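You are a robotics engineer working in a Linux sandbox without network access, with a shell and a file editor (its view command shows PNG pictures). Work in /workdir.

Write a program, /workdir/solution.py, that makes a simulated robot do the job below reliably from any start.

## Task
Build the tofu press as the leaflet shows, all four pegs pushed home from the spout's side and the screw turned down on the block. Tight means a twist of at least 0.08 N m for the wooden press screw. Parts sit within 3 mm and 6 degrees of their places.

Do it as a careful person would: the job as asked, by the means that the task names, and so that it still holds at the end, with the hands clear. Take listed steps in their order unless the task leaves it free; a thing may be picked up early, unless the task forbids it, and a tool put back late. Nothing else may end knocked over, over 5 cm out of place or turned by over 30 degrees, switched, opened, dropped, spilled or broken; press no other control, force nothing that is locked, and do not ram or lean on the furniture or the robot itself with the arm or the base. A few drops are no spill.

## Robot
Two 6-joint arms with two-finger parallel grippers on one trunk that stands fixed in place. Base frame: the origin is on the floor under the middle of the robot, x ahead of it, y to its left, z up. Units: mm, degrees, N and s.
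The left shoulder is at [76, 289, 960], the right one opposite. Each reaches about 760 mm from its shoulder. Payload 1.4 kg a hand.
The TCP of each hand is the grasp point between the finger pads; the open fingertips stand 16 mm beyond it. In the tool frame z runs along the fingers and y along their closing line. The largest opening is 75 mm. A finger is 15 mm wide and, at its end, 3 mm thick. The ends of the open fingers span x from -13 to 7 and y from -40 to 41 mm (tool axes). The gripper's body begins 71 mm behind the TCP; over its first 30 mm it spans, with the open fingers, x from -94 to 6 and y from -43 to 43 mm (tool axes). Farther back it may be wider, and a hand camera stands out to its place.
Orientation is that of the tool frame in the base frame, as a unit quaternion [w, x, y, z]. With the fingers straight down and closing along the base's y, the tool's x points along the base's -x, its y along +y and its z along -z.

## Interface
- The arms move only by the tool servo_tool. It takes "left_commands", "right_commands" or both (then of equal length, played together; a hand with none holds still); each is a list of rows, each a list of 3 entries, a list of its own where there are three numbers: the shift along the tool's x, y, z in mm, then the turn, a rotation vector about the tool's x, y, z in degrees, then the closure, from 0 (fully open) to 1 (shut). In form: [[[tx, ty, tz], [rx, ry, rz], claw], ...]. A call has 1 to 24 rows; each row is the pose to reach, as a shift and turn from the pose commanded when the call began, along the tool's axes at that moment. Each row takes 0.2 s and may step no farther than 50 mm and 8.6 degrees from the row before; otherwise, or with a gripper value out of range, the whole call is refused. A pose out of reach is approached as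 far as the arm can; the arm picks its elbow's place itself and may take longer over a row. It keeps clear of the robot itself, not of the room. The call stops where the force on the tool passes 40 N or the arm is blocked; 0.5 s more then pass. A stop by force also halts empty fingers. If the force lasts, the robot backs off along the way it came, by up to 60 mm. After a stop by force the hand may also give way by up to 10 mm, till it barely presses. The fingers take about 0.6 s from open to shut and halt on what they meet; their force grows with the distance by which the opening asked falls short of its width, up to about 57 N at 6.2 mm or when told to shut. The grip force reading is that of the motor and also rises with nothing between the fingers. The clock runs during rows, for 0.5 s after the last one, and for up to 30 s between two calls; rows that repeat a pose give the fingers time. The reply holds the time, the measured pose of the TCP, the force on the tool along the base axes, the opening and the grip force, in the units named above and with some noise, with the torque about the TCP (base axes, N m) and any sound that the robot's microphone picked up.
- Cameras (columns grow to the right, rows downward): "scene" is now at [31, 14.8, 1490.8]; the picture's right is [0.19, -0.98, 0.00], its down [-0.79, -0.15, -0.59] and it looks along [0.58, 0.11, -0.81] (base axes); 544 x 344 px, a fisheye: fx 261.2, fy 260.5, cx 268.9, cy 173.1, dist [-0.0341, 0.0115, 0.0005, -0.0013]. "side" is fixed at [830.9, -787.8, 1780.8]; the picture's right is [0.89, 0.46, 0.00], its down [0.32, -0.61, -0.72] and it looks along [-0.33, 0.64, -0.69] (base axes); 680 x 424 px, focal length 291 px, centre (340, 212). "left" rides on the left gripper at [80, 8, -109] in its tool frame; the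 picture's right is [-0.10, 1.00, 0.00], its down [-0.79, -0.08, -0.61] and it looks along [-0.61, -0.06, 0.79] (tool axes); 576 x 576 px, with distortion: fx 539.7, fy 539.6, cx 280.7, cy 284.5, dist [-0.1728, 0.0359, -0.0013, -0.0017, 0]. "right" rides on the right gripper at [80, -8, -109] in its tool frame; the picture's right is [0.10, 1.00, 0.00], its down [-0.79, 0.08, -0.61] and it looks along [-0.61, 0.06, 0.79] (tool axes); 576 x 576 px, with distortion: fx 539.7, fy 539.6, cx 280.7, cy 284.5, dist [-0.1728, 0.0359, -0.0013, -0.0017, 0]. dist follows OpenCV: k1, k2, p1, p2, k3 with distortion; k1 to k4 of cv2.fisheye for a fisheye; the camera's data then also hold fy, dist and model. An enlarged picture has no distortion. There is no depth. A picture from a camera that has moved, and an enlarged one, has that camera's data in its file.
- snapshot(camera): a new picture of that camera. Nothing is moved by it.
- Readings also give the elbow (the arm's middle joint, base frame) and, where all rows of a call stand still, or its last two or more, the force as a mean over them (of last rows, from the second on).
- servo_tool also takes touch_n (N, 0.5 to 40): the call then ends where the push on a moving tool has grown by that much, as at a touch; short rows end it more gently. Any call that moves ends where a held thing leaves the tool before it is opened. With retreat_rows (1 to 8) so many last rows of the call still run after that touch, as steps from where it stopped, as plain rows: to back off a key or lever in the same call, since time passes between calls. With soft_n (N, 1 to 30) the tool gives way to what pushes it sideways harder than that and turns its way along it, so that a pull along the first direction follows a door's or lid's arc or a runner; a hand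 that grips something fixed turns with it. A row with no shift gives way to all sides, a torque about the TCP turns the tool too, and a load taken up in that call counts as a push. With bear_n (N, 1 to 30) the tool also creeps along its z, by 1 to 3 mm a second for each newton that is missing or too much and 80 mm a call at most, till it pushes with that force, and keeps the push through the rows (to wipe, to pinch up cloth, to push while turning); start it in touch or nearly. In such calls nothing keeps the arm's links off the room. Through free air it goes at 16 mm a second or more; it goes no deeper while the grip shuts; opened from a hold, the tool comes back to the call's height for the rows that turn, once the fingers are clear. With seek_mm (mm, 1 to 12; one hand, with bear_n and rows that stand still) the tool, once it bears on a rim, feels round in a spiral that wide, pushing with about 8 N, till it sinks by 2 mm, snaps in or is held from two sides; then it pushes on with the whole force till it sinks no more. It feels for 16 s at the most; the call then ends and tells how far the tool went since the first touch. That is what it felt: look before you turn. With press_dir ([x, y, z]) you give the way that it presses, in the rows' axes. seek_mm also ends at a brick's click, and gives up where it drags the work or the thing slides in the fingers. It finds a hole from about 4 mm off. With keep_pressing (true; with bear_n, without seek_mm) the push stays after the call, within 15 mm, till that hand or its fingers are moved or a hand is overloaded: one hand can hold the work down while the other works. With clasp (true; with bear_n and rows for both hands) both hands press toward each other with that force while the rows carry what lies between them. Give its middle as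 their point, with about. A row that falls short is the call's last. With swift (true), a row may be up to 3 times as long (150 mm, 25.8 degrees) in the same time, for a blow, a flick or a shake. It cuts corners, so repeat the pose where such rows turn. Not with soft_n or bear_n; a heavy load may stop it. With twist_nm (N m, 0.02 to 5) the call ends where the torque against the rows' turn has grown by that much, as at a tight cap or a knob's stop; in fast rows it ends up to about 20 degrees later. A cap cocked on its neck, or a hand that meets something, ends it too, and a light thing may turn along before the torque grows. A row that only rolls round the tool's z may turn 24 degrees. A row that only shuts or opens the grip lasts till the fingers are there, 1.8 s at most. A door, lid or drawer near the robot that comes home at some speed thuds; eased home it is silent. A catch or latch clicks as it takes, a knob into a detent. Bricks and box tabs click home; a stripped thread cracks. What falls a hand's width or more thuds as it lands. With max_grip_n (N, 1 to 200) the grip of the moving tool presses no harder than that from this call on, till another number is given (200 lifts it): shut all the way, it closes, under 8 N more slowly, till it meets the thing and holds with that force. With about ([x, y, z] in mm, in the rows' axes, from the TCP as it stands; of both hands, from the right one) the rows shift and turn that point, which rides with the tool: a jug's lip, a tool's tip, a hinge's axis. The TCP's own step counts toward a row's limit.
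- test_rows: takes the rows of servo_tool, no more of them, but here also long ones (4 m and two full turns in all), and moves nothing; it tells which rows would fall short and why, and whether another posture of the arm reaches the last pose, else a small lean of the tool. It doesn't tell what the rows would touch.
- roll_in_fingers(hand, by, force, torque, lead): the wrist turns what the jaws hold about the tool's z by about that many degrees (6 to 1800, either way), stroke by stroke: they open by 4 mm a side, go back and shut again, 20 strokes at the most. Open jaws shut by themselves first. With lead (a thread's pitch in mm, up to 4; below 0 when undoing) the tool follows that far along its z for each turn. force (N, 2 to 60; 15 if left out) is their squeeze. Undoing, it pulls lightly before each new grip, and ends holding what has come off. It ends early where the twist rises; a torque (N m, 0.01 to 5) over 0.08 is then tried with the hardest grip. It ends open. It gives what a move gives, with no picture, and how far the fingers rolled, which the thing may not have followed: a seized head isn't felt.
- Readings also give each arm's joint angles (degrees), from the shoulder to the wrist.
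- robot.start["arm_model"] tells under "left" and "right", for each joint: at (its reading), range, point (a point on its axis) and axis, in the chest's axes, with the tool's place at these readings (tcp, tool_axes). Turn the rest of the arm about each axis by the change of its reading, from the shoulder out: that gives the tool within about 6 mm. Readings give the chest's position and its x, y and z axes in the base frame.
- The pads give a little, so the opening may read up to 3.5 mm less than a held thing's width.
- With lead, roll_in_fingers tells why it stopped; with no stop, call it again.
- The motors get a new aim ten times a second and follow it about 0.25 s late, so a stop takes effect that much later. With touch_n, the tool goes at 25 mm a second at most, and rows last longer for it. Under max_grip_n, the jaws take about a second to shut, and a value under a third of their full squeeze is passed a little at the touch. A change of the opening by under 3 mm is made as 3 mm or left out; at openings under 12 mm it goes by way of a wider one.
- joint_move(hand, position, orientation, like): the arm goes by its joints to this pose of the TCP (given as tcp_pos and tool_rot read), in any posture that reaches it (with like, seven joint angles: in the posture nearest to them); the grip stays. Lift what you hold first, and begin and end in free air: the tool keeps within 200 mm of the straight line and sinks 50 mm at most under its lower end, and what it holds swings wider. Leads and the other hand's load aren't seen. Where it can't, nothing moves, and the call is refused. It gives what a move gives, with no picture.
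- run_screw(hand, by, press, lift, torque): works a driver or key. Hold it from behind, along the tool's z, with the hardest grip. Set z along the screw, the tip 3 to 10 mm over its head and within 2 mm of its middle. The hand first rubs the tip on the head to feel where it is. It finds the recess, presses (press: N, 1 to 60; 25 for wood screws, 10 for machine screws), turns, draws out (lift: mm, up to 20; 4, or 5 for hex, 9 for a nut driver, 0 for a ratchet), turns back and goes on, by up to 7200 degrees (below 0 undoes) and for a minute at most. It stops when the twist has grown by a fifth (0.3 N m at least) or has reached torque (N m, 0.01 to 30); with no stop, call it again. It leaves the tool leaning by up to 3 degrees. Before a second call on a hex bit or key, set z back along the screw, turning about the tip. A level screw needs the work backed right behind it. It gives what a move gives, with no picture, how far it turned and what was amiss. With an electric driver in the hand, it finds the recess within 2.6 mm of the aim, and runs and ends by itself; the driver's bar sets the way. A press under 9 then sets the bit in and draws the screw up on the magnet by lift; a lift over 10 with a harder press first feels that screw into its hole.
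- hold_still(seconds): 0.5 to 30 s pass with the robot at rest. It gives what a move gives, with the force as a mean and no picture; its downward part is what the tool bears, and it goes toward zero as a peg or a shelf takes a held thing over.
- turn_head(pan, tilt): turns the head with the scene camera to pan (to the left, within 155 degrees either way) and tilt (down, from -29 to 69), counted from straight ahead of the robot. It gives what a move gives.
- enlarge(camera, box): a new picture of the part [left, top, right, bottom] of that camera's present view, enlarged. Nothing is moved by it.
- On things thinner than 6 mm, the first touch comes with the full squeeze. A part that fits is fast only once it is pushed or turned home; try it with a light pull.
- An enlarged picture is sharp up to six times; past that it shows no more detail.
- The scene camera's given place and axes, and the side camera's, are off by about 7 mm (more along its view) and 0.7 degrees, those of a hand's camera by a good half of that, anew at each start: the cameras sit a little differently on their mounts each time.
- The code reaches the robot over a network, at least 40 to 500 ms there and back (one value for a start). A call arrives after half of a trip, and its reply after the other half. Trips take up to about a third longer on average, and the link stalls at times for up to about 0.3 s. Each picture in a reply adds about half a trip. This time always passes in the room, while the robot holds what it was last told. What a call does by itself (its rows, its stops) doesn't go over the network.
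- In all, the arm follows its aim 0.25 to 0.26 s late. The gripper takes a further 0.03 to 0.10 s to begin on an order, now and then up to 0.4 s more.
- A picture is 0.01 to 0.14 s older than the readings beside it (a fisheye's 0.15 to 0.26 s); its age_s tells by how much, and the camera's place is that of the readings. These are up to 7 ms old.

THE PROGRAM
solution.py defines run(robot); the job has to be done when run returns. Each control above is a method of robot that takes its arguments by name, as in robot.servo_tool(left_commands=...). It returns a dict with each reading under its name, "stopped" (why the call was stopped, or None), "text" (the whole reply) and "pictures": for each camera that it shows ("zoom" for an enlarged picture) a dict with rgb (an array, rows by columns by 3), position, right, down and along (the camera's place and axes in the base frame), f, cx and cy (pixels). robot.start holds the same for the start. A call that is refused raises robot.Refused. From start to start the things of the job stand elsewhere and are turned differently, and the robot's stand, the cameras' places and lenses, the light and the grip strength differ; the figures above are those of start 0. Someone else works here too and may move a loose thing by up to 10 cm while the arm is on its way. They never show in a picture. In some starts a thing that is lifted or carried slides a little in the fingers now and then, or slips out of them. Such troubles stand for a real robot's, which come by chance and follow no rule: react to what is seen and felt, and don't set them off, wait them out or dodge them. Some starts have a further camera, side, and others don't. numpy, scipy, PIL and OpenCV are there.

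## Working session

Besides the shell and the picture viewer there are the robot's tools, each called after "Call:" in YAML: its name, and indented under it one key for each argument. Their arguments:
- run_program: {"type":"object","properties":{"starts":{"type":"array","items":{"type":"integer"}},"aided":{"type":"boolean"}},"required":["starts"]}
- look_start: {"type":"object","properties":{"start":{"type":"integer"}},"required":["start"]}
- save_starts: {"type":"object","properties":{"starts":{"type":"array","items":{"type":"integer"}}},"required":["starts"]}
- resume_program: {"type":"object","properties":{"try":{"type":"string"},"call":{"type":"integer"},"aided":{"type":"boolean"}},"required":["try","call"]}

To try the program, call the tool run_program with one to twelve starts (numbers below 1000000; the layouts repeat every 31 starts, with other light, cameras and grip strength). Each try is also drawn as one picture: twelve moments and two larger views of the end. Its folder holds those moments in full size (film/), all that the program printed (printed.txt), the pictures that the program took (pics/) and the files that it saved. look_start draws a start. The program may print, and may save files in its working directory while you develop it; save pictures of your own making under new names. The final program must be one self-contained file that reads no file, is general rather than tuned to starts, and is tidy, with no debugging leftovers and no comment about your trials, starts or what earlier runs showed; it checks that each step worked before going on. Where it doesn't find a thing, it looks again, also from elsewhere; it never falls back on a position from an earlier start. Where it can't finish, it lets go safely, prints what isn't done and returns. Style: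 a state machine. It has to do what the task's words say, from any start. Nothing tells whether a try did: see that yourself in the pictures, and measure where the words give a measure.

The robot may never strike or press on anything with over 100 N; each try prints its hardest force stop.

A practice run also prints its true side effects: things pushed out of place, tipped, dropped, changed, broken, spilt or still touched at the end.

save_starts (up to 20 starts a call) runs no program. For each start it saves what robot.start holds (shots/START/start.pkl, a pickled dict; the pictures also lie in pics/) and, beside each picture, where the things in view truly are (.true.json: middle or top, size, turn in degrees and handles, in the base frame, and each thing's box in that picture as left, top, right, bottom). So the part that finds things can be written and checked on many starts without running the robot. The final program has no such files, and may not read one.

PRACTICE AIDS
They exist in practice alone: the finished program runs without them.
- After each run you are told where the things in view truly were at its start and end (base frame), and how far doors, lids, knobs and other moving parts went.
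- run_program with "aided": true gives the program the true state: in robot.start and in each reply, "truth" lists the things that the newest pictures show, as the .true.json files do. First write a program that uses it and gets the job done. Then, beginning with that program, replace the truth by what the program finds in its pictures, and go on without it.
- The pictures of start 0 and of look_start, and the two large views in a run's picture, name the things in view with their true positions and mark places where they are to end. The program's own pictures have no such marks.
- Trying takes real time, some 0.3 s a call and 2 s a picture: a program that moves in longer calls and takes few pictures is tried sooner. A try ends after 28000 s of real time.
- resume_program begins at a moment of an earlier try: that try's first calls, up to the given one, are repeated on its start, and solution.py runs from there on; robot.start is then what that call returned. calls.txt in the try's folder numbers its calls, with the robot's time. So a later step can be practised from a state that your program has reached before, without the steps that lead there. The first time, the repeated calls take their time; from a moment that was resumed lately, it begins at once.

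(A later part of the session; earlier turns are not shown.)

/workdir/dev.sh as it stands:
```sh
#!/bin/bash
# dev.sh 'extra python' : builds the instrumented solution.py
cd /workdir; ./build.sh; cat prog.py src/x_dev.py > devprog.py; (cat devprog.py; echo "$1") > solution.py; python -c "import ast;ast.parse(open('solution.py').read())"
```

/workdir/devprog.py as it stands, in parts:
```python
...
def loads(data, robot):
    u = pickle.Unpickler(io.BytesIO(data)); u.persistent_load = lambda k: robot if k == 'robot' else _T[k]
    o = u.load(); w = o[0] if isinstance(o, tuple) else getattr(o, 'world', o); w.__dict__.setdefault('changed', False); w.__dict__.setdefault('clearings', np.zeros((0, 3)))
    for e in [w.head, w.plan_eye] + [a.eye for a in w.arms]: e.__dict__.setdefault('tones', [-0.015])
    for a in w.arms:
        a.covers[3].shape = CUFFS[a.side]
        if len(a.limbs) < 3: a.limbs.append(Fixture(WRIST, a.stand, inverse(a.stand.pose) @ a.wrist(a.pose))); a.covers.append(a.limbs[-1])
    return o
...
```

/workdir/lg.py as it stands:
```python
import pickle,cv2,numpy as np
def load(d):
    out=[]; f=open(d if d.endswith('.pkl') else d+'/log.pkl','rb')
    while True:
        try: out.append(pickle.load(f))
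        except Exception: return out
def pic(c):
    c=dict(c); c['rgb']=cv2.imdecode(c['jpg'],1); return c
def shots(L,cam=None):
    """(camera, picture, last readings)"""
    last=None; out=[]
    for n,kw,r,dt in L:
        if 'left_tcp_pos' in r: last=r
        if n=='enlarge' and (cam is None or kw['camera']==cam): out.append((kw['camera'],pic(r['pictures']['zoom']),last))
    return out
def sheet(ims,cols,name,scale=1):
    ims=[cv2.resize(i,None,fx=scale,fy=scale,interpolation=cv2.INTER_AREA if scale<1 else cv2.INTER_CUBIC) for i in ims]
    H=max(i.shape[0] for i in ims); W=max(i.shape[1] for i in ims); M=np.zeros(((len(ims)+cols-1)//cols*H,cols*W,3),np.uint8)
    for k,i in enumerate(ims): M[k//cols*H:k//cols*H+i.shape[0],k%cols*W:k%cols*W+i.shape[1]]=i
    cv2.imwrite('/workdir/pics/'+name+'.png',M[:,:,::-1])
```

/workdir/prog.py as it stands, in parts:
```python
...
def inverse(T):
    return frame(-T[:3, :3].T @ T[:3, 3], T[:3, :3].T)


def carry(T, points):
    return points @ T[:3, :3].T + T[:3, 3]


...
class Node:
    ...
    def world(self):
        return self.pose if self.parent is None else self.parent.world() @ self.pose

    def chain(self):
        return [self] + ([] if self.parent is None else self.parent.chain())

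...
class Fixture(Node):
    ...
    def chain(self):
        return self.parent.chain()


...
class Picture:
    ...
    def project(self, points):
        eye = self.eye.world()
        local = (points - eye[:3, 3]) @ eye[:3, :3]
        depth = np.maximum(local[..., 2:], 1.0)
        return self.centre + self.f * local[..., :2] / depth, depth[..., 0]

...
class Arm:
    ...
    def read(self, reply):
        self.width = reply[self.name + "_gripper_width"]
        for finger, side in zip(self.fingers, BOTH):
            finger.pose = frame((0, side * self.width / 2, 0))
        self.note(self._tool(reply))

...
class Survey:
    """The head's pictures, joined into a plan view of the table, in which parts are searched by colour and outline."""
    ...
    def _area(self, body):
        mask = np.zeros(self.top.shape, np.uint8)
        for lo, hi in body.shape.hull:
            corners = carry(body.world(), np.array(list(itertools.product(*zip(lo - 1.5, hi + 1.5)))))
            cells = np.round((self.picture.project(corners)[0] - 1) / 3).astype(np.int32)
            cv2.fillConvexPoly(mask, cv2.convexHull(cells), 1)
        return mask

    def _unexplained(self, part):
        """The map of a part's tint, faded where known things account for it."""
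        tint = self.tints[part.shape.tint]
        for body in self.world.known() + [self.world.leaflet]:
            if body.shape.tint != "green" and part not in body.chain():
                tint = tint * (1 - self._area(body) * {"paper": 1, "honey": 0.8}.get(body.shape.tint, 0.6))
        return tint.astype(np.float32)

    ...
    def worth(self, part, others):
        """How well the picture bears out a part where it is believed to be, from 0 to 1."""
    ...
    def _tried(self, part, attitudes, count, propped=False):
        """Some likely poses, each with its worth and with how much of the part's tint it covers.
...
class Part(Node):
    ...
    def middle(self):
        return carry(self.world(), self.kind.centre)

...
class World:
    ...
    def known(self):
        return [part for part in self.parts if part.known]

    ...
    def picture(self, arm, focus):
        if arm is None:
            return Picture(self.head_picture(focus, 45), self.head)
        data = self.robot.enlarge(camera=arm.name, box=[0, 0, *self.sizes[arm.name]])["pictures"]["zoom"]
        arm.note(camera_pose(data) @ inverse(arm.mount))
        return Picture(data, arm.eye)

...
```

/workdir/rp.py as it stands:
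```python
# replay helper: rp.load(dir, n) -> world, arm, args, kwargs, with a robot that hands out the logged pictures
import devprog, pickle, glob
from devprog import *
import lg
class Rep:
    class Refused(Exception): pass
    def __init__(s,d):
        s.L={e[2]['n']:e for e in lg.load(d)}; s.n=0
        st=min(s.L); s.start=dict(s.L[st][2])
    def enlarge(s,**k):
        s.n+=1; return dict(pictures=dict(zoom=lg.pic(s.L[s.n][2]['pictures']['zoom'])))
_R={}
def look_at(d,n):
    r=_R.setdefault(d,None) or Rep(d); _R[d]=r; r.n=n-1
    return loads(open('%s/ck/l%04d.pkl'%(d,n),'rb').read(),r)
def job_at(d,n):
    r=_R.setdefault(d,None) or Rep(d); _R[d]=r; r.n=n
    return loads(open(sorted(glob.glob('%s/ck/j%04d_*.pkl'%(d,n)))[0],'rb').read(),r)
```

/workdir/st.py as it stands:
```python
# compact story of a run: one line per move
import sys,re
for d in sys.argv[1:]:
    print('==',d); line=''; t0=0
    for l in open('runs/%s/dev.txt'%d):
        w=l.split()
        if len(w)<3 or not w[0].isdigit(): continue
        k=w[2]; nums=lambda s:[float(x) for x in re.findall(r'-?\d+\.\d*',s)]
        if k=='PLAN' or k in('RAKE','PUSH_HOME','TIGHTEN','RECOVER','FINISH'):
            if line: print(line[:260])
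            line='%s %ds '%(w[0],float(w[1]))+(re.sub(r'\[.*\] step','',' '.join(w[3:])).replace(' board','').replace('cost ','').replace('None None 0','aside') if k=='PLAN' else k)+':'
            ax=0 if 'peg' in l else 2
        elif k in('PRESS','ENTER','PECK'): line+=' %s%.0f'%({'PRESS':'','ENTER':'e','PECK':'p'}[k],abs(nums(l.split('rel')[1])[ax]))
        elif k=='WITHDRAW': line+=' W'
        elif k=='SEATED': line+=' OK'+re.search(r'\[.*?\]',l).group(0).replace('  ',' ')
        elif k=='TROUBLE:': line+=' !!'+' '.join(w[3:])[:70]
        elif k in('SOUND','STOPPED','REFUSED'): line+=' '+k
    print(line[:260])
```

```bash
cd /workdir; sed -n 274,290p src/55_world.py; sed -n 1,185p src/60_plan.py
```

```text
    def suppose(self, part, step, least):
        """Try whether a part that is missing has found a step's place by itself."""
        screw = part.name == "screw"
        for yaw, left in itertools.product(range(0, 180, 30), (0, -8)) if screw else [(0, short) for short in step.shorts]:
            part.put(turned(self.seat(step) @ step.pose(left), yaw * EZ), 1 + 2 * np.append(np.abs(step.way), 4 * screw * EZ), self.base)
            part.known, part.step, part.twin = True, step, np.eye(4)
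            score = self.look(None, part.middle, watch=[part]).get(part, 0)
            if score > least and not self.astray(part):
                return
            self.loose(part, score > self.SURE)
            if part.known:
                return


# ---------------------------------------------------------------- the leaflet's steps

class Step:
    """One part's place in the press, and how it gets there.

    It enters so many mm (depth) before its seat. With a lean (degrees toward x and toward y), one corner goes
    in first, well inside the opening (inset), and is then led to the walls. Hosts are (earlier step, point):
    the place follows where those parts truly are at these points. Gates are depths at which it meets more edges;
    at the crossing, its slots meet those of its hosts.
    """

    def __init__(self, kind, at, depth, corner=(0, 0), lean=(0, 0), inset=(0, 0), hosts=(), gates=(), crossing=0, way=-EZ):
        self.kind, self.place, self.depth, self.crossing, self.way = KIND[kind], frame(at), depth, crossing, way
        self.corner, self.lean, self.inset, self.hosts, self.gates = vec(*corner), vec(*lean), vec(*inset), hosts, gates
        self.signs = list(itertools.product(*[BOTH if angle else (1,) for angle in lean]))
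        self.turns = frames(np.zeros(3), about(2, np.arange(0, 360, 20))) if kind == "screw" else self.kind.turns
        self.tip, self.shorts = (vec(70, 0, 0), (0, 12, depth - 22)) if kind == "peg" else (vec(0, 0, 0), (0,))
        self.tips = np.array([self.tip + np.append(self.corner * signs, 0) for signs in itertools.product(BOTH, BOTH)])

    def pose(self, left, signs=(1, 1), inset=0.0, lean=0.0):
        """The part's pose relative to its seat with so many mm left to go, and these shares of inset and lean."""
        toward_x, toward_y = lean * self.lean * signs
        T = turned(np.eye(4), (-toward_y, toward_x, 0), np.append(self.corner * signs, 0))
        return shifted(T, np.append(-inset * self.inset * signs, 0) - left * self.way)

    def hover(self, signs, height=4.0):
        return self.pose(self.depth + height, signs, 1, 1)

    def entry(self, signs):
        """The poses from the hover to where the part is caught in the opening."""
        if not self.lean.any():
            return [self.pose(self.depth - 6)]
        bite = max((self.corner * np.radians(self.lean))[self.lean > 0].min(), 2)
        return [self.pose(self.depth - bite - down, signs, inset, lean) for down, inset, lean in
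                ((0, 1, 1), (2, -0.8, 1), (3, -0.8, 0.55), (4.5, -0.7, 0.15), (5.5, 0, 0))]


def leaflet():
    steps = [Step("long board", (x, 0, 18), 8, (6, 95), (14, 1.5), (3, 2.5)) for x in (GROOVE_X, -GROOVE_X)]
    sides = steps[:2]
    steps += [Step("end board", (0, y, 26), 60, (70, 6), (0, 12), (0, 3), crossing=30,
                   hosts=[(side, vec(side.place[0, 3], y, 70)) for side in sides]) for y in (-SLOT_Y, SLOT_Y)]
    steps += [Step(kind, (0, 0, z), 86 - z, (39, 64), (8, 5), (3, 3)) for kind, z in (("grate", 26), ("lid", 42))]
    steps += [Step("block", (0, 0, 92), 9, hosts=[(steps[-1], vec(0, 0, 96))])]
    posts = [Step("upright", (0, y, 18), 41, (10, 17), (10, 7), (3, 3)) for y in (SOCKET_Y, -SOCKET_Y)]
    steps += posts + [Step("peg", (-40.7, y, 43), 50, gates=(39, 19), way=EX) for y in (-SOCKET_Y, SOCKET_Y)]
    beam = Step("beam", (0, 0, 127), 49, (10.7, 136.7), (10, 0), (-3, 0),
                hosts=[(post, vec(0, post.place[1, 3], 176)) for post in posts])
    steps += [beam] + [Step("peg", (-41, post.place[1, 3], 154), 39, way=EX,
                            hosts=[(post, vec(0, post.place[1, 3], 154))]) for post in posts[::-1]]
    return steps + [Step("screw", (0, 0, 130.5), 18.5, hosts=[(beam, vec(0, 0, 149))])]


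STEPS = leaflet()
BLOCK_STEP = next(step for step in STEPS if step.kind.name == "block")


# ---------------------------------------------------------------- choosing grips and ways

Move = collections.namedtuple("Move", "cost arm part grip width start end signs short", defaults=[0])
Ends = collections.namedtuple("Ends", "costs routes twins")
DOWN, FINGERTIP = np.diag([-1.0, 1, -1]), vec(-4, 0, 16)


class Planner:
    """Finds an arm and a grip that suit both where a part lies and where it is to go."""
    STANDOFF, LIFT, ROOM, RAKE, PEEK = 42.0, 24.0, 18.0, 48.0, 34.0
    AWKWARD = 9.0

    def __init__(self, world):
        self.world, self.daring = world, 0

    def free(self, arm, poses, balls, bodies, enough=8.0):
        """For some tool poses, the distance of the wrist and of balls that ride with the tool from the bodies and the table."""
        centres = np.hstack([spheres[:, :3] @ T[:, :3, :3].transpose(0, 2, 1) + T[:, None, :3, 3]
                             for T, spheres in ((poses, balls), (arm.wrist(poses), WRIST_BALLS))])
        radii = np.append(balls[:, 3], WRIST_BALLS[:, 3])
        above = centres[..., 2] - self.world.table.pose[2, 3]
        before = np.polyval(self.world.edge, centres[..., 1]) - 20 - centres[..., 0]
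        table = np.where(before > 0, np.hypot(before, np.maximum(above, 0)), above) - radii
        return np.minimum(table.min(1), self.world.clearance(centres, radii, bodies, enough))

    def rate(self, arm, part, rest, routes, local, widths, step=None):
        """Drawback, by route, twin and grip, of holding a part at rest and along a route of poses.

        For a step's fine work, an arm that is nearly stretched moves too coarsely; where slots are to cross,
        a folded one with a slanted hand slides too far aside when it bears down.
        """
        poses = rest @ local
        stations = [poses, poses @ frame((0, 0, -self.STANDOFF))] + [T @ local for route in routes for T in route]
        stations = np.array(stations)
        q, room = arm.solve(stations)
        tilt = np.degrees(np.arccos(-np.clip(stations[..., 2, 2], -1, 1)))
        costs = 0.2 * np.maximum(18 - room, 0) + 0.04 * np.maximum(tilt - 45, 0) + 0.1 * np.maximum(q[..., 0] - 55, 0)
        if step:
            stretched, folded = np.maximum(50 - q[..., 2], 0), np.maximum(q[..., 2] - 65, 0)
            costs += 0.5 * stretched + 0.004 * folded * np.maximum(tilt - 10, 0) if step.crossing else 0.1 * stretched
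        costs[(room < 6.5 - 1.5 * self.daring) | (tilt > 85) | (q[..., 0] > 88)] = np.inf
        owners = np.repeat(np.arange(len(routes)), [len(route) for route in routes])
        alive = np.isfinite(costs[:2].max(0)) & np.any([np.isfinite(costs[2:][owners == k].max(0)) for k in range(len(routes))], 0)
        bodies = self.world.obstacles(part)
        for index, station in enumerate(stations):
            if index == 2:
                bodies = [body for body in bodies if part not in body.chain()]
            for width in np.unique(widths):
                chosen = alive & (widths == width) & np.isfinite(costs[index])
                if chosen.any():
                    free = self.free(arm, station[chosen], hand_balls(width + 7 * (index < 2)), bodies)
                    costs[index][chosen] += np.where(free < 0.8 - 1.5 * self.daring, np.inf, 0.5 * np.maximum(5 - free, 0))
            if index < 2:
                alive &= np.isfinite(costs[index])
        costs[:, ~alive] = np.inf
        return np.array([np.vstack([costs[:2], costs[2:][owners == k]]).max(0) for k in range(len(routes))])

    def ends(self, part, rest, routes, turns, wanted=None, step=None):
        """For each arm and grip: the least drawback, and the route and twin that have it."""
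        grips, widths, _ = part.kind.grips
        costs, choices = np.full((2, len(grips)), np.inf), np.zeros((2, len(grips), 2), int)
        for k, arm in enumerate(self.world.arms):
            chosen = np.arange(len(grips)) if wanted is None else np.flatnonzero(wanted[k])
            if len(chosen):
                rated = self.rate(arm, part, rest, routes, turns[:, None] @ grips[chosen], widths[chosen], step)
                flat = rated.reshape(-1, len(chosen))
                costs[k, chosen], choices[k, chosen] = flat.min(0), np.transpose(np.unravel_index(flat.argmin(0), rated.shape[:2]))
        return Ends(costs, choices[..., 0], turns[choices[..., 1]])

    def resting(self, part, pose, wanted=None):
        return self.ends(part, pose, [[shifted(pose, self.LIFT * EZ)]], part.kind.turns, wanted)

    def seated(self, part, step, seat, wanted=None, short=0):
        routes = [[seat @ T for T in [step.hover(signs, 14)] + step.entry(signs)[::4]] for signs in step.signs]
        return self.ends(part, seat @ step.pose(short), routes, step.turns, wanted, step)

    def _best(self, part, first, last, end=np.eye(4), signs=(None,)):
        grips, widths, drawbacks = part.kind.grips
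        total = first.costs + last.costs + drawbacks + part.grudges
        k, g = np.unravel_index(total.argmin(), total.shape)
        if np.isinf(total[k, g]):
            return None
        return Move(total[k, g], self.world.arms[k], part, grips[g], widths[g], first.twins[k, g],
                    end @ last.twins[k, g], signs[last.routes[k, g]])

    def direct(self, part, step, seat, first):
        """A move straight into a seat, if there is one. A peg may be left short of it, to be pushed home."""
        moves = {short: self._best(part, first, self.seated(part, step, seat, np.isfinite(first.costs), short), signs=step.signs)
                 for short in step.shorts}
        moves = [move._replace(cost=move.cost + (short / 10) ** 2, short=short) for short, move in moves.items() if move]
        return min(moves, key=lambda move: move.cost, default=None)

    def _handiest(self, part, stations, openings, drawbacks):
        """Among columns of tool poses near a part, the one that an empty hand reaches best: the arm and the column."""
        bodies = self.world.obstacles(part)
        free = np.min([[self.free(arm, poses, hand_balls(opening), bodies) for poses, opening in zip(stations, openings)]
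                       for arm in self.world.arms], 1)
        rooms = np.array([arm.solve(stations)[1].min(0) for arm in self.world.arms])
        costs = np.where((rooms > 5) & (free > 1), 0.2 * np.maximum(22 - rooms, 0) + np.maximum(6 - free, 0) + drawbacks, np.inf)
        if np.isinf(costs.min()):
            raise Trouble(f"the {part.name} is out of reach")
        k, column = np.unravel_index(costs.argmin(), costs.shape)
        return self.world.arms[k], column

    def poke(self, peg):
        """The arm, and the tool's pose in the frame of a peg's seat, whose shut fingertips push the peg home."""
        angles = np.array(list(itertools.product(range(-45, 46, 15), (-24, -12, 0, 12, 24), (50, 60, 70, 80))))
        R = about(0, angles[:, 0]) @ about(2, angles[:, 1]) @ about(1, -angles[:, 2]) @ DOWN
        local = frames(-R @ FINGERTIP, R)
        stations = np.array([self.world.seat(peg.step) @ frame((-back, 0, 0)) @ local for back in (0, 26, 50)])
        arm, column = self._handiest(peg, stations, (0, self.PEEK, self.PEEK), np.abs(angles - (0, 0, 72)) @ (0.01, 0.05, 0.08))
        return arm, local[column]

    def spots(self, part, R, lane, margin):
        """Some free places at which a part could be laid in this attitude, the handiest first."""
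        world, kind = self.world, part.kind
        spots = np.array([(x, y, 0.0) for x in range(260, 640, 12) for y in range(-700, 701, 12)])
        reach = np.abs((kind.shape.corners - kind.centre) @ R.T).max(0)[:2] + margin
        grid = np.array([(x, y, 0) for x in np.linspace(-reach[0], reach[0], int(reach[0] / 5))
                         for y in np.linspace(-reach[1], reach[1], int(reach[1] / 5))])
        grid = grid[kind.shape.distance((grid + 3 * EZ - np.ptp(kind.shape.corners @ R[2]) / 2 * EZ) @ R + kind.centre) < margin + 2]
        spots = spots[[cv2.pointPolygonTest(world.top, (x, y), True) > reach.max() for x, y, _ in spots]]
        spots = spots[(spots[:, 1] + reach[1] < lane[0]) | (spots[:, 1] - reach[1] > lane[1]) | (spots[:, 0] - reach[0] > lane[2])]
        ranges = np.min([np.linalg.norm(spots[:, :2] - arm.root[:2], axis=1) for arm in world.arms], 0)
        noise = world.rng.uniform(0, 160, len(spots))
        spots = spots[np.argsort(np.abs(ranges - 360) + 0.3 * np.linalg.norm((spots - part.middle)[:, :2], axis=1) + noise)]
```

```bash
cd /workdir; python st.py 025_start159 | cut -c1-170 | tail -70; ls runs/025_start159/ck | grep '^s'; cat k4.py
```

```text
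== 025_start159
21 47s grate right 6.7 w14  aside:
39 83s block left 2.7 w45  aside:
59 118s screw right 8.3 w57  aside:
79 157s base left 1.9 w49  aside:
92 184s long left 1.3 w17  0 (-1, -1) 0: STOPPED !!the left arm was stopped: stopped in row 19 (left hand): the held thin
104 202s RECOVER:
115 212s long left 3.4 w17  0 (-1, -1) 0: e15 16 W e12 11 W e9 7 W e7 6 7 6 W !!the long board does not go in
181 317s RECOVER:
190 331s RECOVER:
199 340s long left 3.5 w17  0 (-1, -1) 0: e6 4 1 OK[0.3 0.2 0.5]
229 402s RECOVER: !!the long board is out of reach
238 411s RECOVER:
244 411s long right 15.6 w17  aside: !!the right hand has missed the long board
255 485s RECOVER:
264 492s long right 20.5 w17  aside: !!the right hand has missed the long board
275 528s RECOVER:
284 535s long right 25.5 w17  aside: !!the right hand has missed the long board
295 567s RECOVER:
304 574s long right 30.5 w17  aside: !!the right hand has missed the long board
315 605s RECOVER:
324 612s long right 35.5 w17  aside: !!the long board is out of reach
326 635s RECOVER:
335 661s long right 8.6 w17  1 (1, -1) 0: !!the right hand has missed the long board
s0008.pkl
s0113.pkl
s0197.pkl
s0236.pkl
s0242.pkl
s0262.pkl
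s0282.pkl
s0302.pkl
s0322.pkl
s0333.pkl
from rp import *
import rp,glob,sys
def tiles_at(d,n):
    r=Rep(d); return [lg.pic(r.L[k][2]['pictures']['zoom']) for k in range(n-3,n+1)],r
ims=[]
for n in (8,293):
    d='runs/024_start30'; tiles,r=tiles_at(d,n); w=loads(open(d+'/ck/s%04d.pkl'%n,'rb').read(),r)
    s=Survey(w,tiles); im=cv2.resize(np.clip(s.picture.rgb,0,255).astype(np.uint8),s.top.shape[::-1],interpolation=cv2.INTER_AREA)
    ims+= [im,np.dstack([s.bare*255,s.top*120,s.top*0]).astype(np.uint8)]
    print(s.front(),cv2.contourArea(s.outline()))
im=np.vstack([np.hstack(ims[:2]),np.hstack(ims[2:])]); cv2.imwrite('pics/m.png',im[:,:,::-1])
```

```bash
cd /workdir; ./dev.sh 'STOP = lambda job: job.troubles >= 9 or job.world.robot.clock > 3200'; cat > k17.py <<'E'
from rp import *
import rp,glob,sys
def tiles_at(d,n):
    r=Rep(d); return [lg.pic(r.L[k][2]['pictures']['zoom']) for k in range(n-3,n+1)],r
d='runs/025_start159'; ims=[]
for n in (113,236):
    tiles,r=tiles_at(d,n); w=loads(open(d+'/ck/s%04d.pkl'%n,'rb').read(),r)
    print(n,[(p.name,p.known,p.middle.round(),p.step is not None) for p in w.parts if 'long' in p.name or p.name=='base'])
    s=Survey(w,tiles); im=np.clip(s.picture.rgb,0,255).astype(np.uint8)
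    c=s.picture.project(w.base.middle[None])[0][0].astype(int)
    x0,x1,y0,y1=c[0]-210,c[0]+210,c[1]-150,c[1]+150
    up=lambda m:cv2.resize(np.clip(m*255,0,255).astype(np.uint8),im.shape[1::-1],interpolation=cv2.INTER_NEAREST)
    part=[p for p in w.parts if 'long' in p.name and not p.known][0]
    row=[im[y0:y1,x0:x1]]+[np.dstack([up(m)]*3)[y0:y1,x0:x1] for m in (s.tints['pale'],s._unexplained(part))]
    ims.append(np.hstack(row))
cv2.imwrite('pics/m.png',np.vstack(ims)[:,:,::-1])
E
python k17.py
```

```text
113 [('base', True, array([454.,  20., 774.]), False), ('long board', np.False_, array([512.,  17., 797.]), False), ('long board', True, array([659., 334., 783.]), False)]
236 [('base', True, array([455.,  20., 775.]), False), ('long board', True, array([640., 327., 783.]), False), ('long board', True, array([513.,  18., 798.]), True)]Traceback (most recent call last):
  File "/workdir/k17.py", line 13, in <module>
    part=[p for p in w.parts if 'long' in p.name and not p.known][0]
         ~~~~~~~~~~~~~~~~~~~~~~~~~~~~~~~~~~~~~~~~~~~~~~~~~~~~~~~~^^^
IndexError: list index out of range
```

View /workdir/pics/m.png

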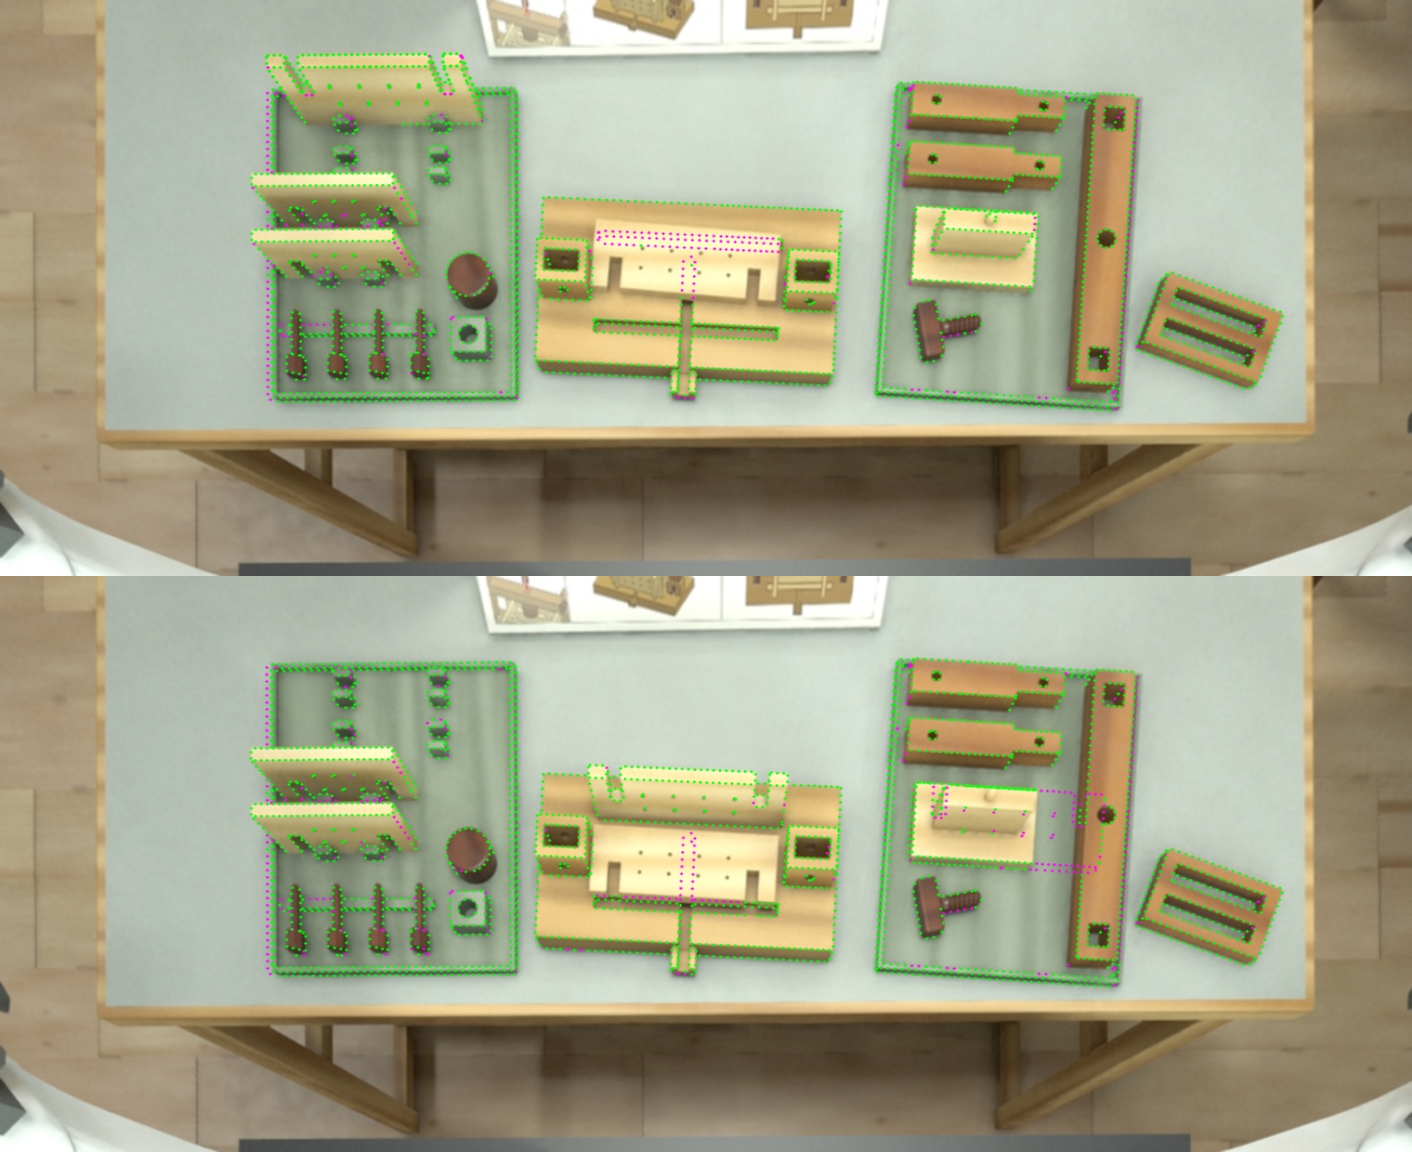

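```bash
cd /workdir; sed -i "s/part=\[p for p in w.parts if 'long' in p.name and not p.known\]\[0\]/part=[p for p in w.parts if 'long' in p.name][0]; part.known=False/" k17.py; python k17.py
```

```text
113 [('base', True, array([454.,  20., 774.]), False), ('long board', np.False_, array([512.,  17., 797.]), False), ('long board', True, array([659., 334., 783.]), False)]
236 [('base', True, array([455.,  20., 775.]), False), ('long board', True, array([640., 327., 783.]), False), ('long board', True, array([513.,  18., 798.]), True)]
```

View /workdir/pics/m.png

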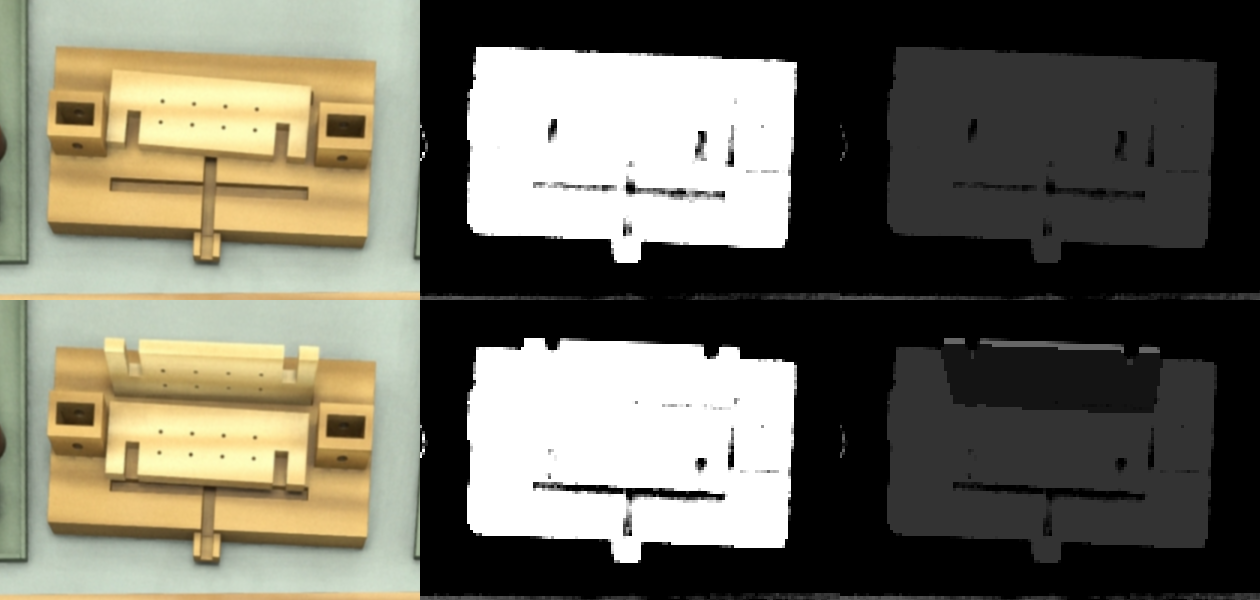

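```bash
cd /workdir; cat > k18.py <<'E'
from rp import *
import rp,glob,sys
def tiles_at(d,n):
    r=Rep(d); return [lg.pic(r.L[k][2]['pictures']['zoom']) for k in range(n-3,n+1)],r
ims=[]
cases=[('runs/025_start159',113),('runs/025_start159',236)]+[('runs/024_start133',int(f[-8:-4])) for f in sorted(glob.glob('runs/024_start133/ck/s0*'))[1:3]]
for d,n in cases:
    tiles,r=tiles_at(d,n); w=loads(open(d+'/ck/s%04d.pkl'%n,'rb').read(),r)
    s=Survey(w,tiles); im=np.clip(s.picture.rgb,0,255).astype(np.uint8)
    c=s.picture.project(w.base.middle[None])[0][0].astype(int)
    x0,x1,y0,y1=c[0]-210,c[0]+210,c[1]-130,c[1]+130
    up=lambda m:cv2.resize(np.clip(m*255,0,255).astype(np.uint8),im.shape[1::-1],interpolation=cv2.INTER_NEAREST)
    small = cv2.resize(s.picture.rgb, None, fx=1 / 3, fy=1 / 3, interpolation=cv2.INTER_AREA) + 4
    hue = np.log(small[..., :2] / small[..., 1:]); a=s._area(w.base)>0
    med=np.median(hue[a],0); print(d,n,med)
    row=[im[y0:y1,x0:x1]]+[np.dstack([up(m)]*3)[y0:y1,x0:x1] for m in (0.5+2*(hue[...,0]-med[0]),0.5+2*(hue[...,1]-med[1]))]
    ims.append(np.hstack(row))
cv2.imwrite('pics/m.png',np.vstack(ims)[:,:,::-1])
E
python k18.py;  python st.py 024_start133 | cut -c1-170 | tail -30
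```

```text
runs/025_start159 113 [0.2 0.5]
runs/025_start159 236 [0.2 0.4]
runs/024_start133 156 [0.2 0.4]
runs/024_start133 211 [0.2 0.4]
== 024_start133
21 59s screw left 6.9 w57  aside:
40 104s base left 1.9 w49  aside:
54 129s long left 1.3 w17  0 (-1, -1) 0: e7 0 OK[-0.  0.5 0.5]
78 165s long left 1.6 w17  1 (1, -1) 0: e0 0 OK[ 0.1 -0.1 0.4]
107 206s end left 2.9 w12  aside:
126 242s end left 2.8 w12  2 (1, 1) 0: !!the end board has shifted in the fingers
140 265s RECOVER:
149 286s RECOVER:
158 294s end left 3.2 w12  2 (1, 1) 0: e55 62 49 49 23 28 26 25 25 25 26 24 W !!the end board does not go in
195 365s RECOVER:
204 381s RECOVER: !!no long board is found
214 389s RECOVER: !!no long board is found
221 389s RECOVER: !!no long board is found
228 389s RECOVER: !!the long board is out of reach
234 389s RECOVER: !!the long board is out of reach
240 389s RECOVER:
246 389s long right 19.0 w68  aside: !!the right hand has missed the long board
258 552s RECOVER:
267 560s long right 16.7 w68  aside: !!the right hand has missed the long board
```

View /workdir/pics/m.png

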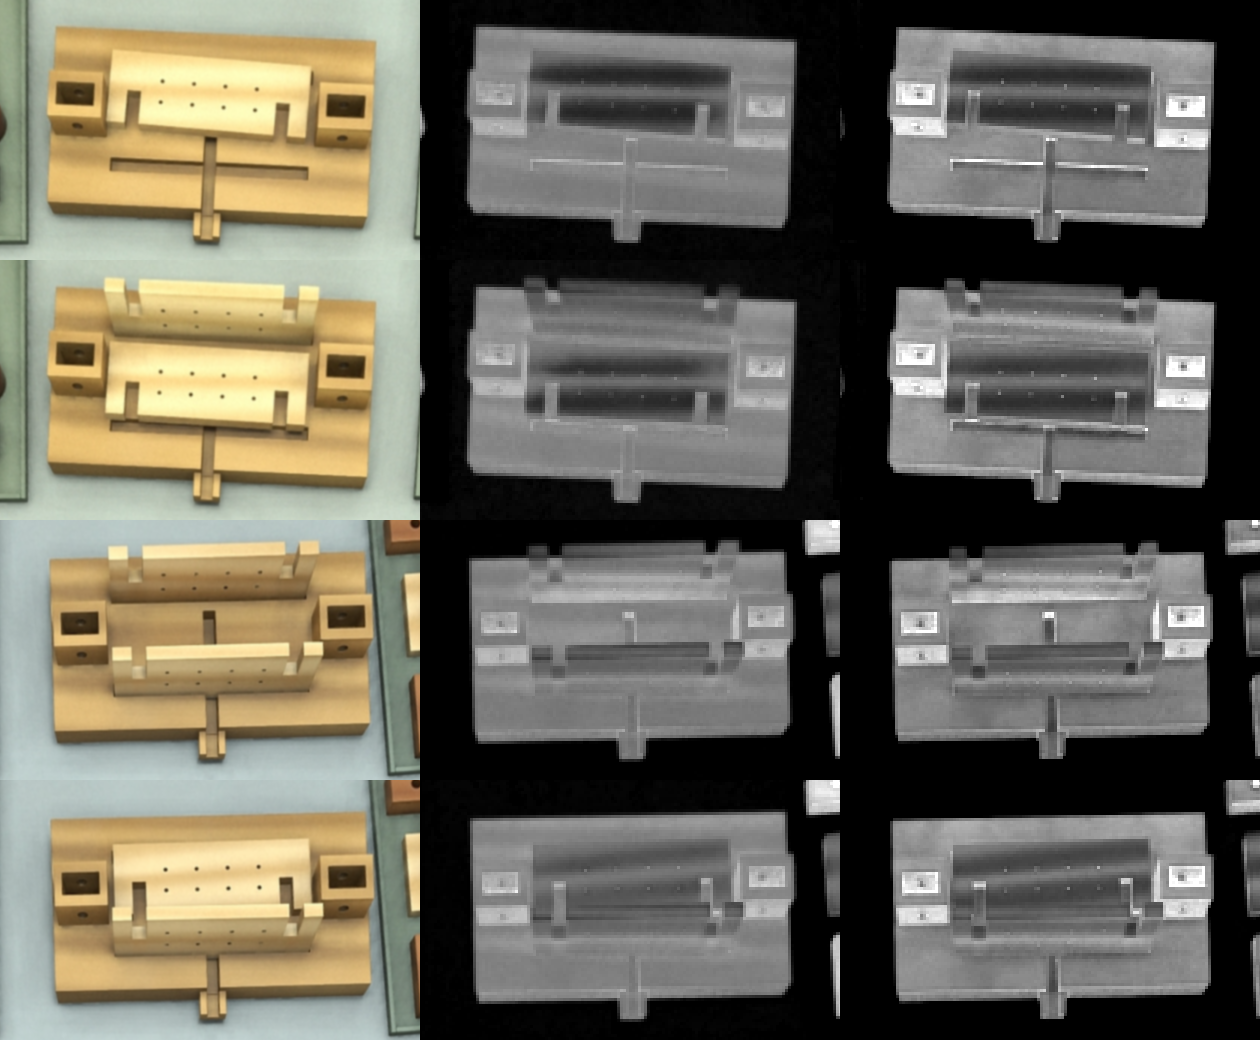

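```bash
cd /workdir; cat ft.out | head -50; cat > k19.py <<'E'
from rp import *
import rp,glob,sys,time
def tiles_at(d,n):
    r=Rep(d); return [lg.pic(r.L[k][2]['pictures']['zoom']) for k in range(n-3,n+1)],r
def unexpl(self, part):
    tint = self.tints[part.shape.tint]
    for body in self.world.known() + [self.world.leaflet]:
        if body.shape.tint != "green" and part not in body.chain():
            area=self._area(body)
            if body.shape.tint=='honey':
                small = cv2.resize(self.picture.rgb, None, fx=1 / 3, fy=1 / 3, interpolation=cv2.INTER_AREA) + 4
                hue = np.log(small[..., :2] / small[..., 1:])
                like=np.clip(2-np.linalg.norm(hue-np.median(hue[area>0],0),axis=2)/0.05,0,1)
                tint=tint*(1-area*(0.8*like if MODE==2 else 0.6 if MODE==1 else 0.3+0.5*like))
            else: tint = tint * (1 - area * {"paper": 1}.get(body.shape.tint, 0.6))
    return tint.astype(np.float32)
Survey._unexplained=unexpl
cases=[('runs/025_start159',113),('runs/025_start159',236),('runs/024_start133',211)]
for MODE in (1,2):
  for d,n in cases:
    tiles,r=tiles_at(d,n); w=loads(open(d+'/ck/s%04d.pkl'%n,'rb').read(),r)
    s=Survey(w,tiles)
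    ps=[p for p in w.parts if 'long' in p.name]
    part=[p for p in ps if not p.known or (p.step is None and s.worth(p,[b for b in w.known() if b is not p])<0.6)][0]; part.known=False
    for nm,att,c,pr in (('flat',part.kind.attitudes,10,False),):
        t=time.time(); tr=s._tried(part,att,c,pr)
        tr.sort(key=lambda e:-e[0]*e[1]**.4)
        print(MODE,d,n,nm,'%.1fs'%(time.time()-t),[(round(a,2),int(b),carry(inverse(w.base.world())@T,part.kind.centre).round(),T[2,:3].round(1)) for a,b,T,_ in tr[:3]])
E
python k19.py
```

```text
1 runs/025_start159 113 flat 4.7s [(np.float64(0.9), 779, array([19.,  3., 32.]), array([ 1., -0., -0.])), (np.float64(0.9), 779, array([19.,  3., 32.]), array([ 1., -0., -0.])), (np.float64(0.66), 766, array([19.,  3., 32.]), array([1., 0., 0.]))]
1 runs/025_start159 236 flat 4.5s [(np.float64(0.92), 723, array([-9.,  3., 32.]), array([ 1., -0., -0.])), (np.float64(0.92), 723, array([-9.,  3., 32.]), array([ 1., -0., -0.])), (np.float64(0.72), 722, array([-9.,  3., 32.]), array([ 1., -0.,  0.]))]Traceback (most recent call last):
  File "/workdir/k19.py", line 24, in <module>
    part=[p for p in ps if not p.known or (p.step is None and s.worth(p,[b for b in w.known() if b is not p])<0.6)][0]; part.known=False
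         ~~~~~~~~~~~~~~~~~~~~~~~~~~~~~~~~~~~~~~~~~~~~~~~~~~~~~~~~~~~~~~~~~~~~~~~~~~~~~~~~~~~~~~~~~~~~~~~~~~~~~~~~~~^^^
IndexError: list index out of range
```

```bash
cd /workdir; ls runs/024_start133/ck | grep ^s | tr '\n' ' '; sed -i "s/('runs\/024_start133',211)/('runs\/024_start133',int(sorted(glob.glob('runs\/024_start133\/ck\/s0*'))[3][-8:-4]))/" k19.py; python k19.py | sed 's/np.float64//g; s/array//g'; cat ft.out
```

```text
s0008.pkl s0156.pkl s0211.pkl s0218.pkl s0225.pkl s0232.pkl s0238.pkl s0244.pkl s0265.pkl 1 runs/025_start159 113 flat 4.1s [((0.9), 779, ([19.,  3., 32.]), ([ 1., -0., -0.])), ((0.9), 779, ([19.,  3., 32.]), ([ 1., -0., -0.])), ((0.66), 766, ([19.,  3., 32.]), ([1., 0., 0.]))]
1 runs/025_start159 236 flat 3.6s [((0.92), 723, ([-9.,  3., 32.]), ([ 1., -0., -0.])), ((0.92), 723, ([-9.,  3., 32.]), ([ 1., -0., -0.])), ((0.72), 722, ([-9.,  3., 32.]), ([ 1., -0.,  0.]))]
1 runs/024_start133 218 flat 3.0s [((0.89), 634, ([17., -1., 32.]), ([ 1., -0.,  0.])), ((0.47), 720, ([42., -1., 32.]), ([ 1., -0., -0.])), ((0.5), 608, ([ 7., -1., 60.]), ([ 0., -0., -1.]))]
2 runs/025_start159 113 flat 4.0s [((0.9), 1456, ([19.,  3., 32.]), ([ 1., -0., -0.])), ((0.9), 1456, ([19.,  3., 32.]), ([ 1., -0., -0.])), ((0.66), 1419, ([19.,  3., 32.]), ([ 1., -0.,  0.]))]
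2 runs/025_start159 236 flat 4.4s [((0.92), 1324, ([-9.,  3., 32.]), ([ 1., -0., -0.])), ((0.91), 1323, ([-9.,  3., 32.]), ([ 1., -0., -0.])), ((0.72), 1313, ([-9.,  3., 32.]), ([1., 0., 0.]))]
2 runs/024_start133 218 flat 3.4s [((0.89), 1096, ([17., -1., 32.]), ([ 1., -0.,  0.])), ((0.88), 1101, ([17., -1., 32.]), ([1., 0., 0.])), ((0.53), 1068, ([17., -1., 32.]), ([1., 0., 0.]))]
```

```bash
cd /workdir; cat ft.out; ps aux | grep fake | head; cat ed.py; cat src/70_skills.py | sed -n 1,200p
```

```text
agent    15349  0.0  0.0   7696  3268 ?        S    11:39   0:00 timeout -s INT 1100 python -u fake.py 0 2 4 6 8 10 12 14 16 18 20 22 24 26 28 30
agent    15355  0.0  0.0   7696  3320 ?        S    11:39   0:00 timeout -s INT 1100 python -u fake.py 1 3 5 7 9 11 13 15 17 19 21 23 25 27 29
agent    15537  0.0  0.0   4320  2652 ?        S    11:42   0:00 grep fake
def sub(f,a,b,n=1):
    import glob
    f=glob.glob('/workdir/src/%s*'%f)[0]
    s=open(f).read(); assert s.count(a)>=1,(f,a); assert n==0 or s.count(a)==1,('ambiguous',f,a); open(f,'w').write(s.replace(a,b))


# ---------------------------------------------------------------- handling the parts

def wound(T, angle):
    """The screw's pose after a clockwise turn."""
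    return shifted(turned(T, -angle * EZ), -angle * PITCH / 360 * EZ)


class Hands:
    """What the arms can do: go somewhere, take hold, fit a part, let go."""
    TIGHT_LAG = 2.2

    def __init__(self, world):
        self.world, self.planner = world, Planner(world)

    def travel(self, arm, goal, opening):
        """Go through free air to a posture, slowing down at each corner of the way; the fingers move once they are clear."""
        path, last = [], arm.q
        for k, corner in enumerate(self.planner.way(arm, goal, opening)):
            if np.abs(corner - last).max() > 0.1:
                count = int(1.25 * len(arm.spaced(last, [corner], 44, 7.6))) + 2
                share = np.arange(1, count + 1) / count
                path += list(last + (corner - last) * (share - np.sin(2 * np.pi * share) / 4 / np.pi)[:, None])
            last = corner
            if k == 0 and not arm.held and abs(opening - arm.width) > 2:
                arm.follow(path)
                path, arm.claw = [], 1 - opening / arm.OPEN
        arm.follow(path)
        if arm.held:
            self.check_hold(arm)
            arm.held.shake([1.5, 0.1, 1.5, 0.2, 2.5, 0.2])

    def park(self, arm):
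        if not arm.parked:
            self.travel(arm, arm.parking, arm.width)

    def clear(self, arm):
        """Let go of anything between the fingers, draw them back and park."""
        if not arm.parked:
            arm.ease()
            arm.held = None
            if arm.claw == 1 and arm.width > 3:
                arm.jaws(arm.width + 14)
            arm.glide([arm.pose @ frame((0, 0, -Planner.STANDOFF))], 8, free=False)
            self.park(arm)

    def go(self, arm, pose, opening=0.0):
        """Bring the tool to a pose, with the other arm out of the way."""
        goal, room = arm.solve(pose)
        if room < -3:
            raise Trouble(f"the {arm.name} arm does not reach")
        for other in self.world.arms:
            if other is not arm:
                self.park(other)
        self.travel(arm, goal, opening)

    def check_hold(self, arm):
        if arm.width < arm.span - 2.5:
            raise Trouble(f"the {arm.held.name} has slipped out of the {arm.name} hand")

    def confirm(self, arm, part):
        """Look at a part with a hand; if that does not bear it out, or the base where it shows, with the head as well."""
        world = self.world
        scores = {world.base: 1, part: 0, **world.look(arm, watch=[part])}
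        for body in dict.fromkeys([part, world.base]):
            if scores[body] < body.least and world.look(None, body.middle, watch=[body]).get(body, 0) < body.least:
                raise Trouble(f"the {body.name} is not where it was expected")
        return scores

    def take(self, move):
        """Put the open fingers around a part, as it is seen from near by, and shut them on it.

        Tells whether it did; it does not if the part turns out to lie otherwise than the plan had it.
        """
        arm, part = move.arm, move.part
        if part.parent is self.world.table:
            part.shake([1.5, 1.5, 0, 0, 0, 1.5])
        offset, planned = move.start @ move.grip, carry(part.world(), part.kind.probes)

        def tool(back=0.0):
            return part.world() @ offset @ frame((0, 0, -back))

        opening, brink = self.planner.opening(move, tool(), 3.5), self.planner.brink(move)
        self.go(arm, tool(Planner.STANDOFF), opening)
        self.confirm(arm, part)
        if np.abs(carry(part.world(), part.kind.probes) - planned).max() > 9:
            return False
        arm.glide([tool(brink)], 5)
        self.confirm(arm, part)
        arm.settle(tool(brink), vec(3, 3, 3) - 1.8 * np.abs(tool()[:3, 1]), 3)
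        for back in np.linspace(brink, 0, 2 + (opening < move.width + 15))[1:]:
            arm.glide([tool(back)], 6)
            short = length(gap(tool(back), arm.pose)[0])
            if short > np.clip(brink - back - 9, 6, 10):
                raise Trouble(f"the {arm.name} hand has met something on its way to the {part.name}")
        arm.settle(tool(0 if short < 6 else short + 1), 2.2, 2)
        arm.jaws(0)
        if not -5 < arm.width - move.width < 2.5:
            arm.jaws(opening)
            raise Trouble(f"the {arm.name} hand has missed the {part.name}")
        arm.span = arm.width
        if part.parent is self.world.table and part is not self.world.base:
            seen = inverse(arm.pose) @ tool()
            pinched = frame(seen[:3, 3] * (1, 0, 1), turn(turn_of(seen) * EY))
            part.put(arm.pose @ pinched @ inverse(move.grip), [1.2, 0.25, max(short - 3, 1.2), 0.5, 2, 0.5], arm.hand, np.zeros(3))
            arm.held, part.origin = part, part.world()
        return True

    def lift(self, arm, height=Planner.LIFT):
        arm.load = arm.held.kind.weight
        arm.glide([shifted(arm.pose, height * EZ)], 6)
        self.check_hold(arm)
        self.confirm(arm, arm.held)

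    def let_go(self, move):
        """Open the fingers and draw them back the way they point."""
        arm = move.arm
        arm.ease()
        arm.held = None
        arm.jaws(self.planner.opening(move, arm.pose))
        arm.glide([arm.pose @ frame((0, 0, -Planner.STANDOFF))], 8, free=False)

    def lay_down(self, move):
        arm, part = move.arm, move.part

        def tool(height):
            return shifted(move.end, height * EZ) @ inverse(part.pose)

        self.go(arm, tool(Planner.LIFT))
        self.confirm(arm, part)
        arm.glide([tool(5)], 6)
        arm.glide([tool(-2.5)], 2.5, free=False)
        if (arm.pose - tool(0))[2, 3] > 8:
            raise Trouble(f"something lies where the {part.name} was to be laid")
        self.world.lay(part, part.world(), 2, 2)
        self.let_go(move)
        self.confirm(arm, part)

    def drag(self, move):
        """Slide the base, held by a socket, over the table."""
        arm, base = move.arm, self.world.base
        offset = inverse(arm.pose) @ base.world()
        for _ in range(3):
            shift, rot = gap(base.world(), move.end)
            if length(shift[:2]) < 15 and abs(rot[2]) < 7:
                break
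            weight = BASE_WEIGHT + sum(part.kind.weight for part in self.world.parts if part.parent is base)
            arm.glide([move.end @ inverse(offset)], 9, push=(0.68 * weight * unit(shift * (1, 1, 0)), offset[:3, 3]), free=False)
            self.world.lay(base, arm.pose @ offset, 4, 3)
        self.let_go(move)
        self.confirm(arm, base)

    def rake(self, arm, part, pose, pull):
        """Hook the open fingers behind a part that is too far to be gripped, and draw it nearer."""
        def tool(height):
            return shifted(part.world() @ offset, height * EZ)

        offset = inverse(part.world()) @ pose
        self.go(arm, tool(40), Planner.RAKE)
        self.confirm(arm, part)
        arm.glide([tool(24)], 5)
        arm.settle(tool(24), 2.0, 2)
        arm.glide([tool(0)], 6)
        start = arm.pose
        arm.glide([shifted(tool(0), pull)], 9, push=(0.8 * unit(pull), vec(0, 0, 12)), free=False)
        moved = (arm.pose[:3, 3] - start[:3, 3]) * (1, 1, 0)
        self.world.lay(part, shifted(part.world(), moved - 8 * unit(pull)), 5, 5)
        arm.glide([shifted(arm.pose, 4 * EZ - 6 * unit(pull)), shifted(arm.pose, 45 * EZ)], 8)
        self.confirm(arm, part)

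    def push_home(self, peg):
        """Push a peg that is caught in its hole with the shut fingertips, ever harder, until its head is home."""
        world = self.world
        arm, local = self.planner.poke(peg)

        def tool(back):
            return world.seat(peg.step) @ frame((-back, 0, 0)) @ local

        def left():
            return -(inverse(world.seat(peg.step)) @ arm.pose @ inverse(local))[0, 3]

        self.go(arm, tool(world.left(peg) + 26), Planner.PEEK)
        self.confirm(arm, peg)
        arm.jaws(0)
        arm.glide([tool(world.left(peg) + 7)], 5)
        arm.settle(tool(world.left(peg) + 7), 2.0, 3, FINGERTIP[None])
        for force in (1, 3, 6, 9):
            arm.glide([tool(-1.5)], 4, push=(force * world.seat(peg.step)[:3, 0], FINGERTIP), free=False)
            if left() < 0.8 and force > 1:
                break
        rest = np.clip(left(), 0, max(world.left(peg), 0))
        peg.put(world.seat(peg.step) @ peg.step.pose(rest) @ peg.twin, [1.5, 0.4, 0.4, 0.5, 0.5, 0.5], world.base)
        world.base.shake([1.5, 0.7, 0, 0, 0, 0.4])
        arm.glide([tool(rest + 26)], 6, free=False)
        arm.jaws(Planner.PEEK)
        self.confirm(arm, peg)

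    def twist(self, move):
        """Turn the screw on by the wrist, in ever smaller steps as it nears the block. Tells whether it is tight.
```

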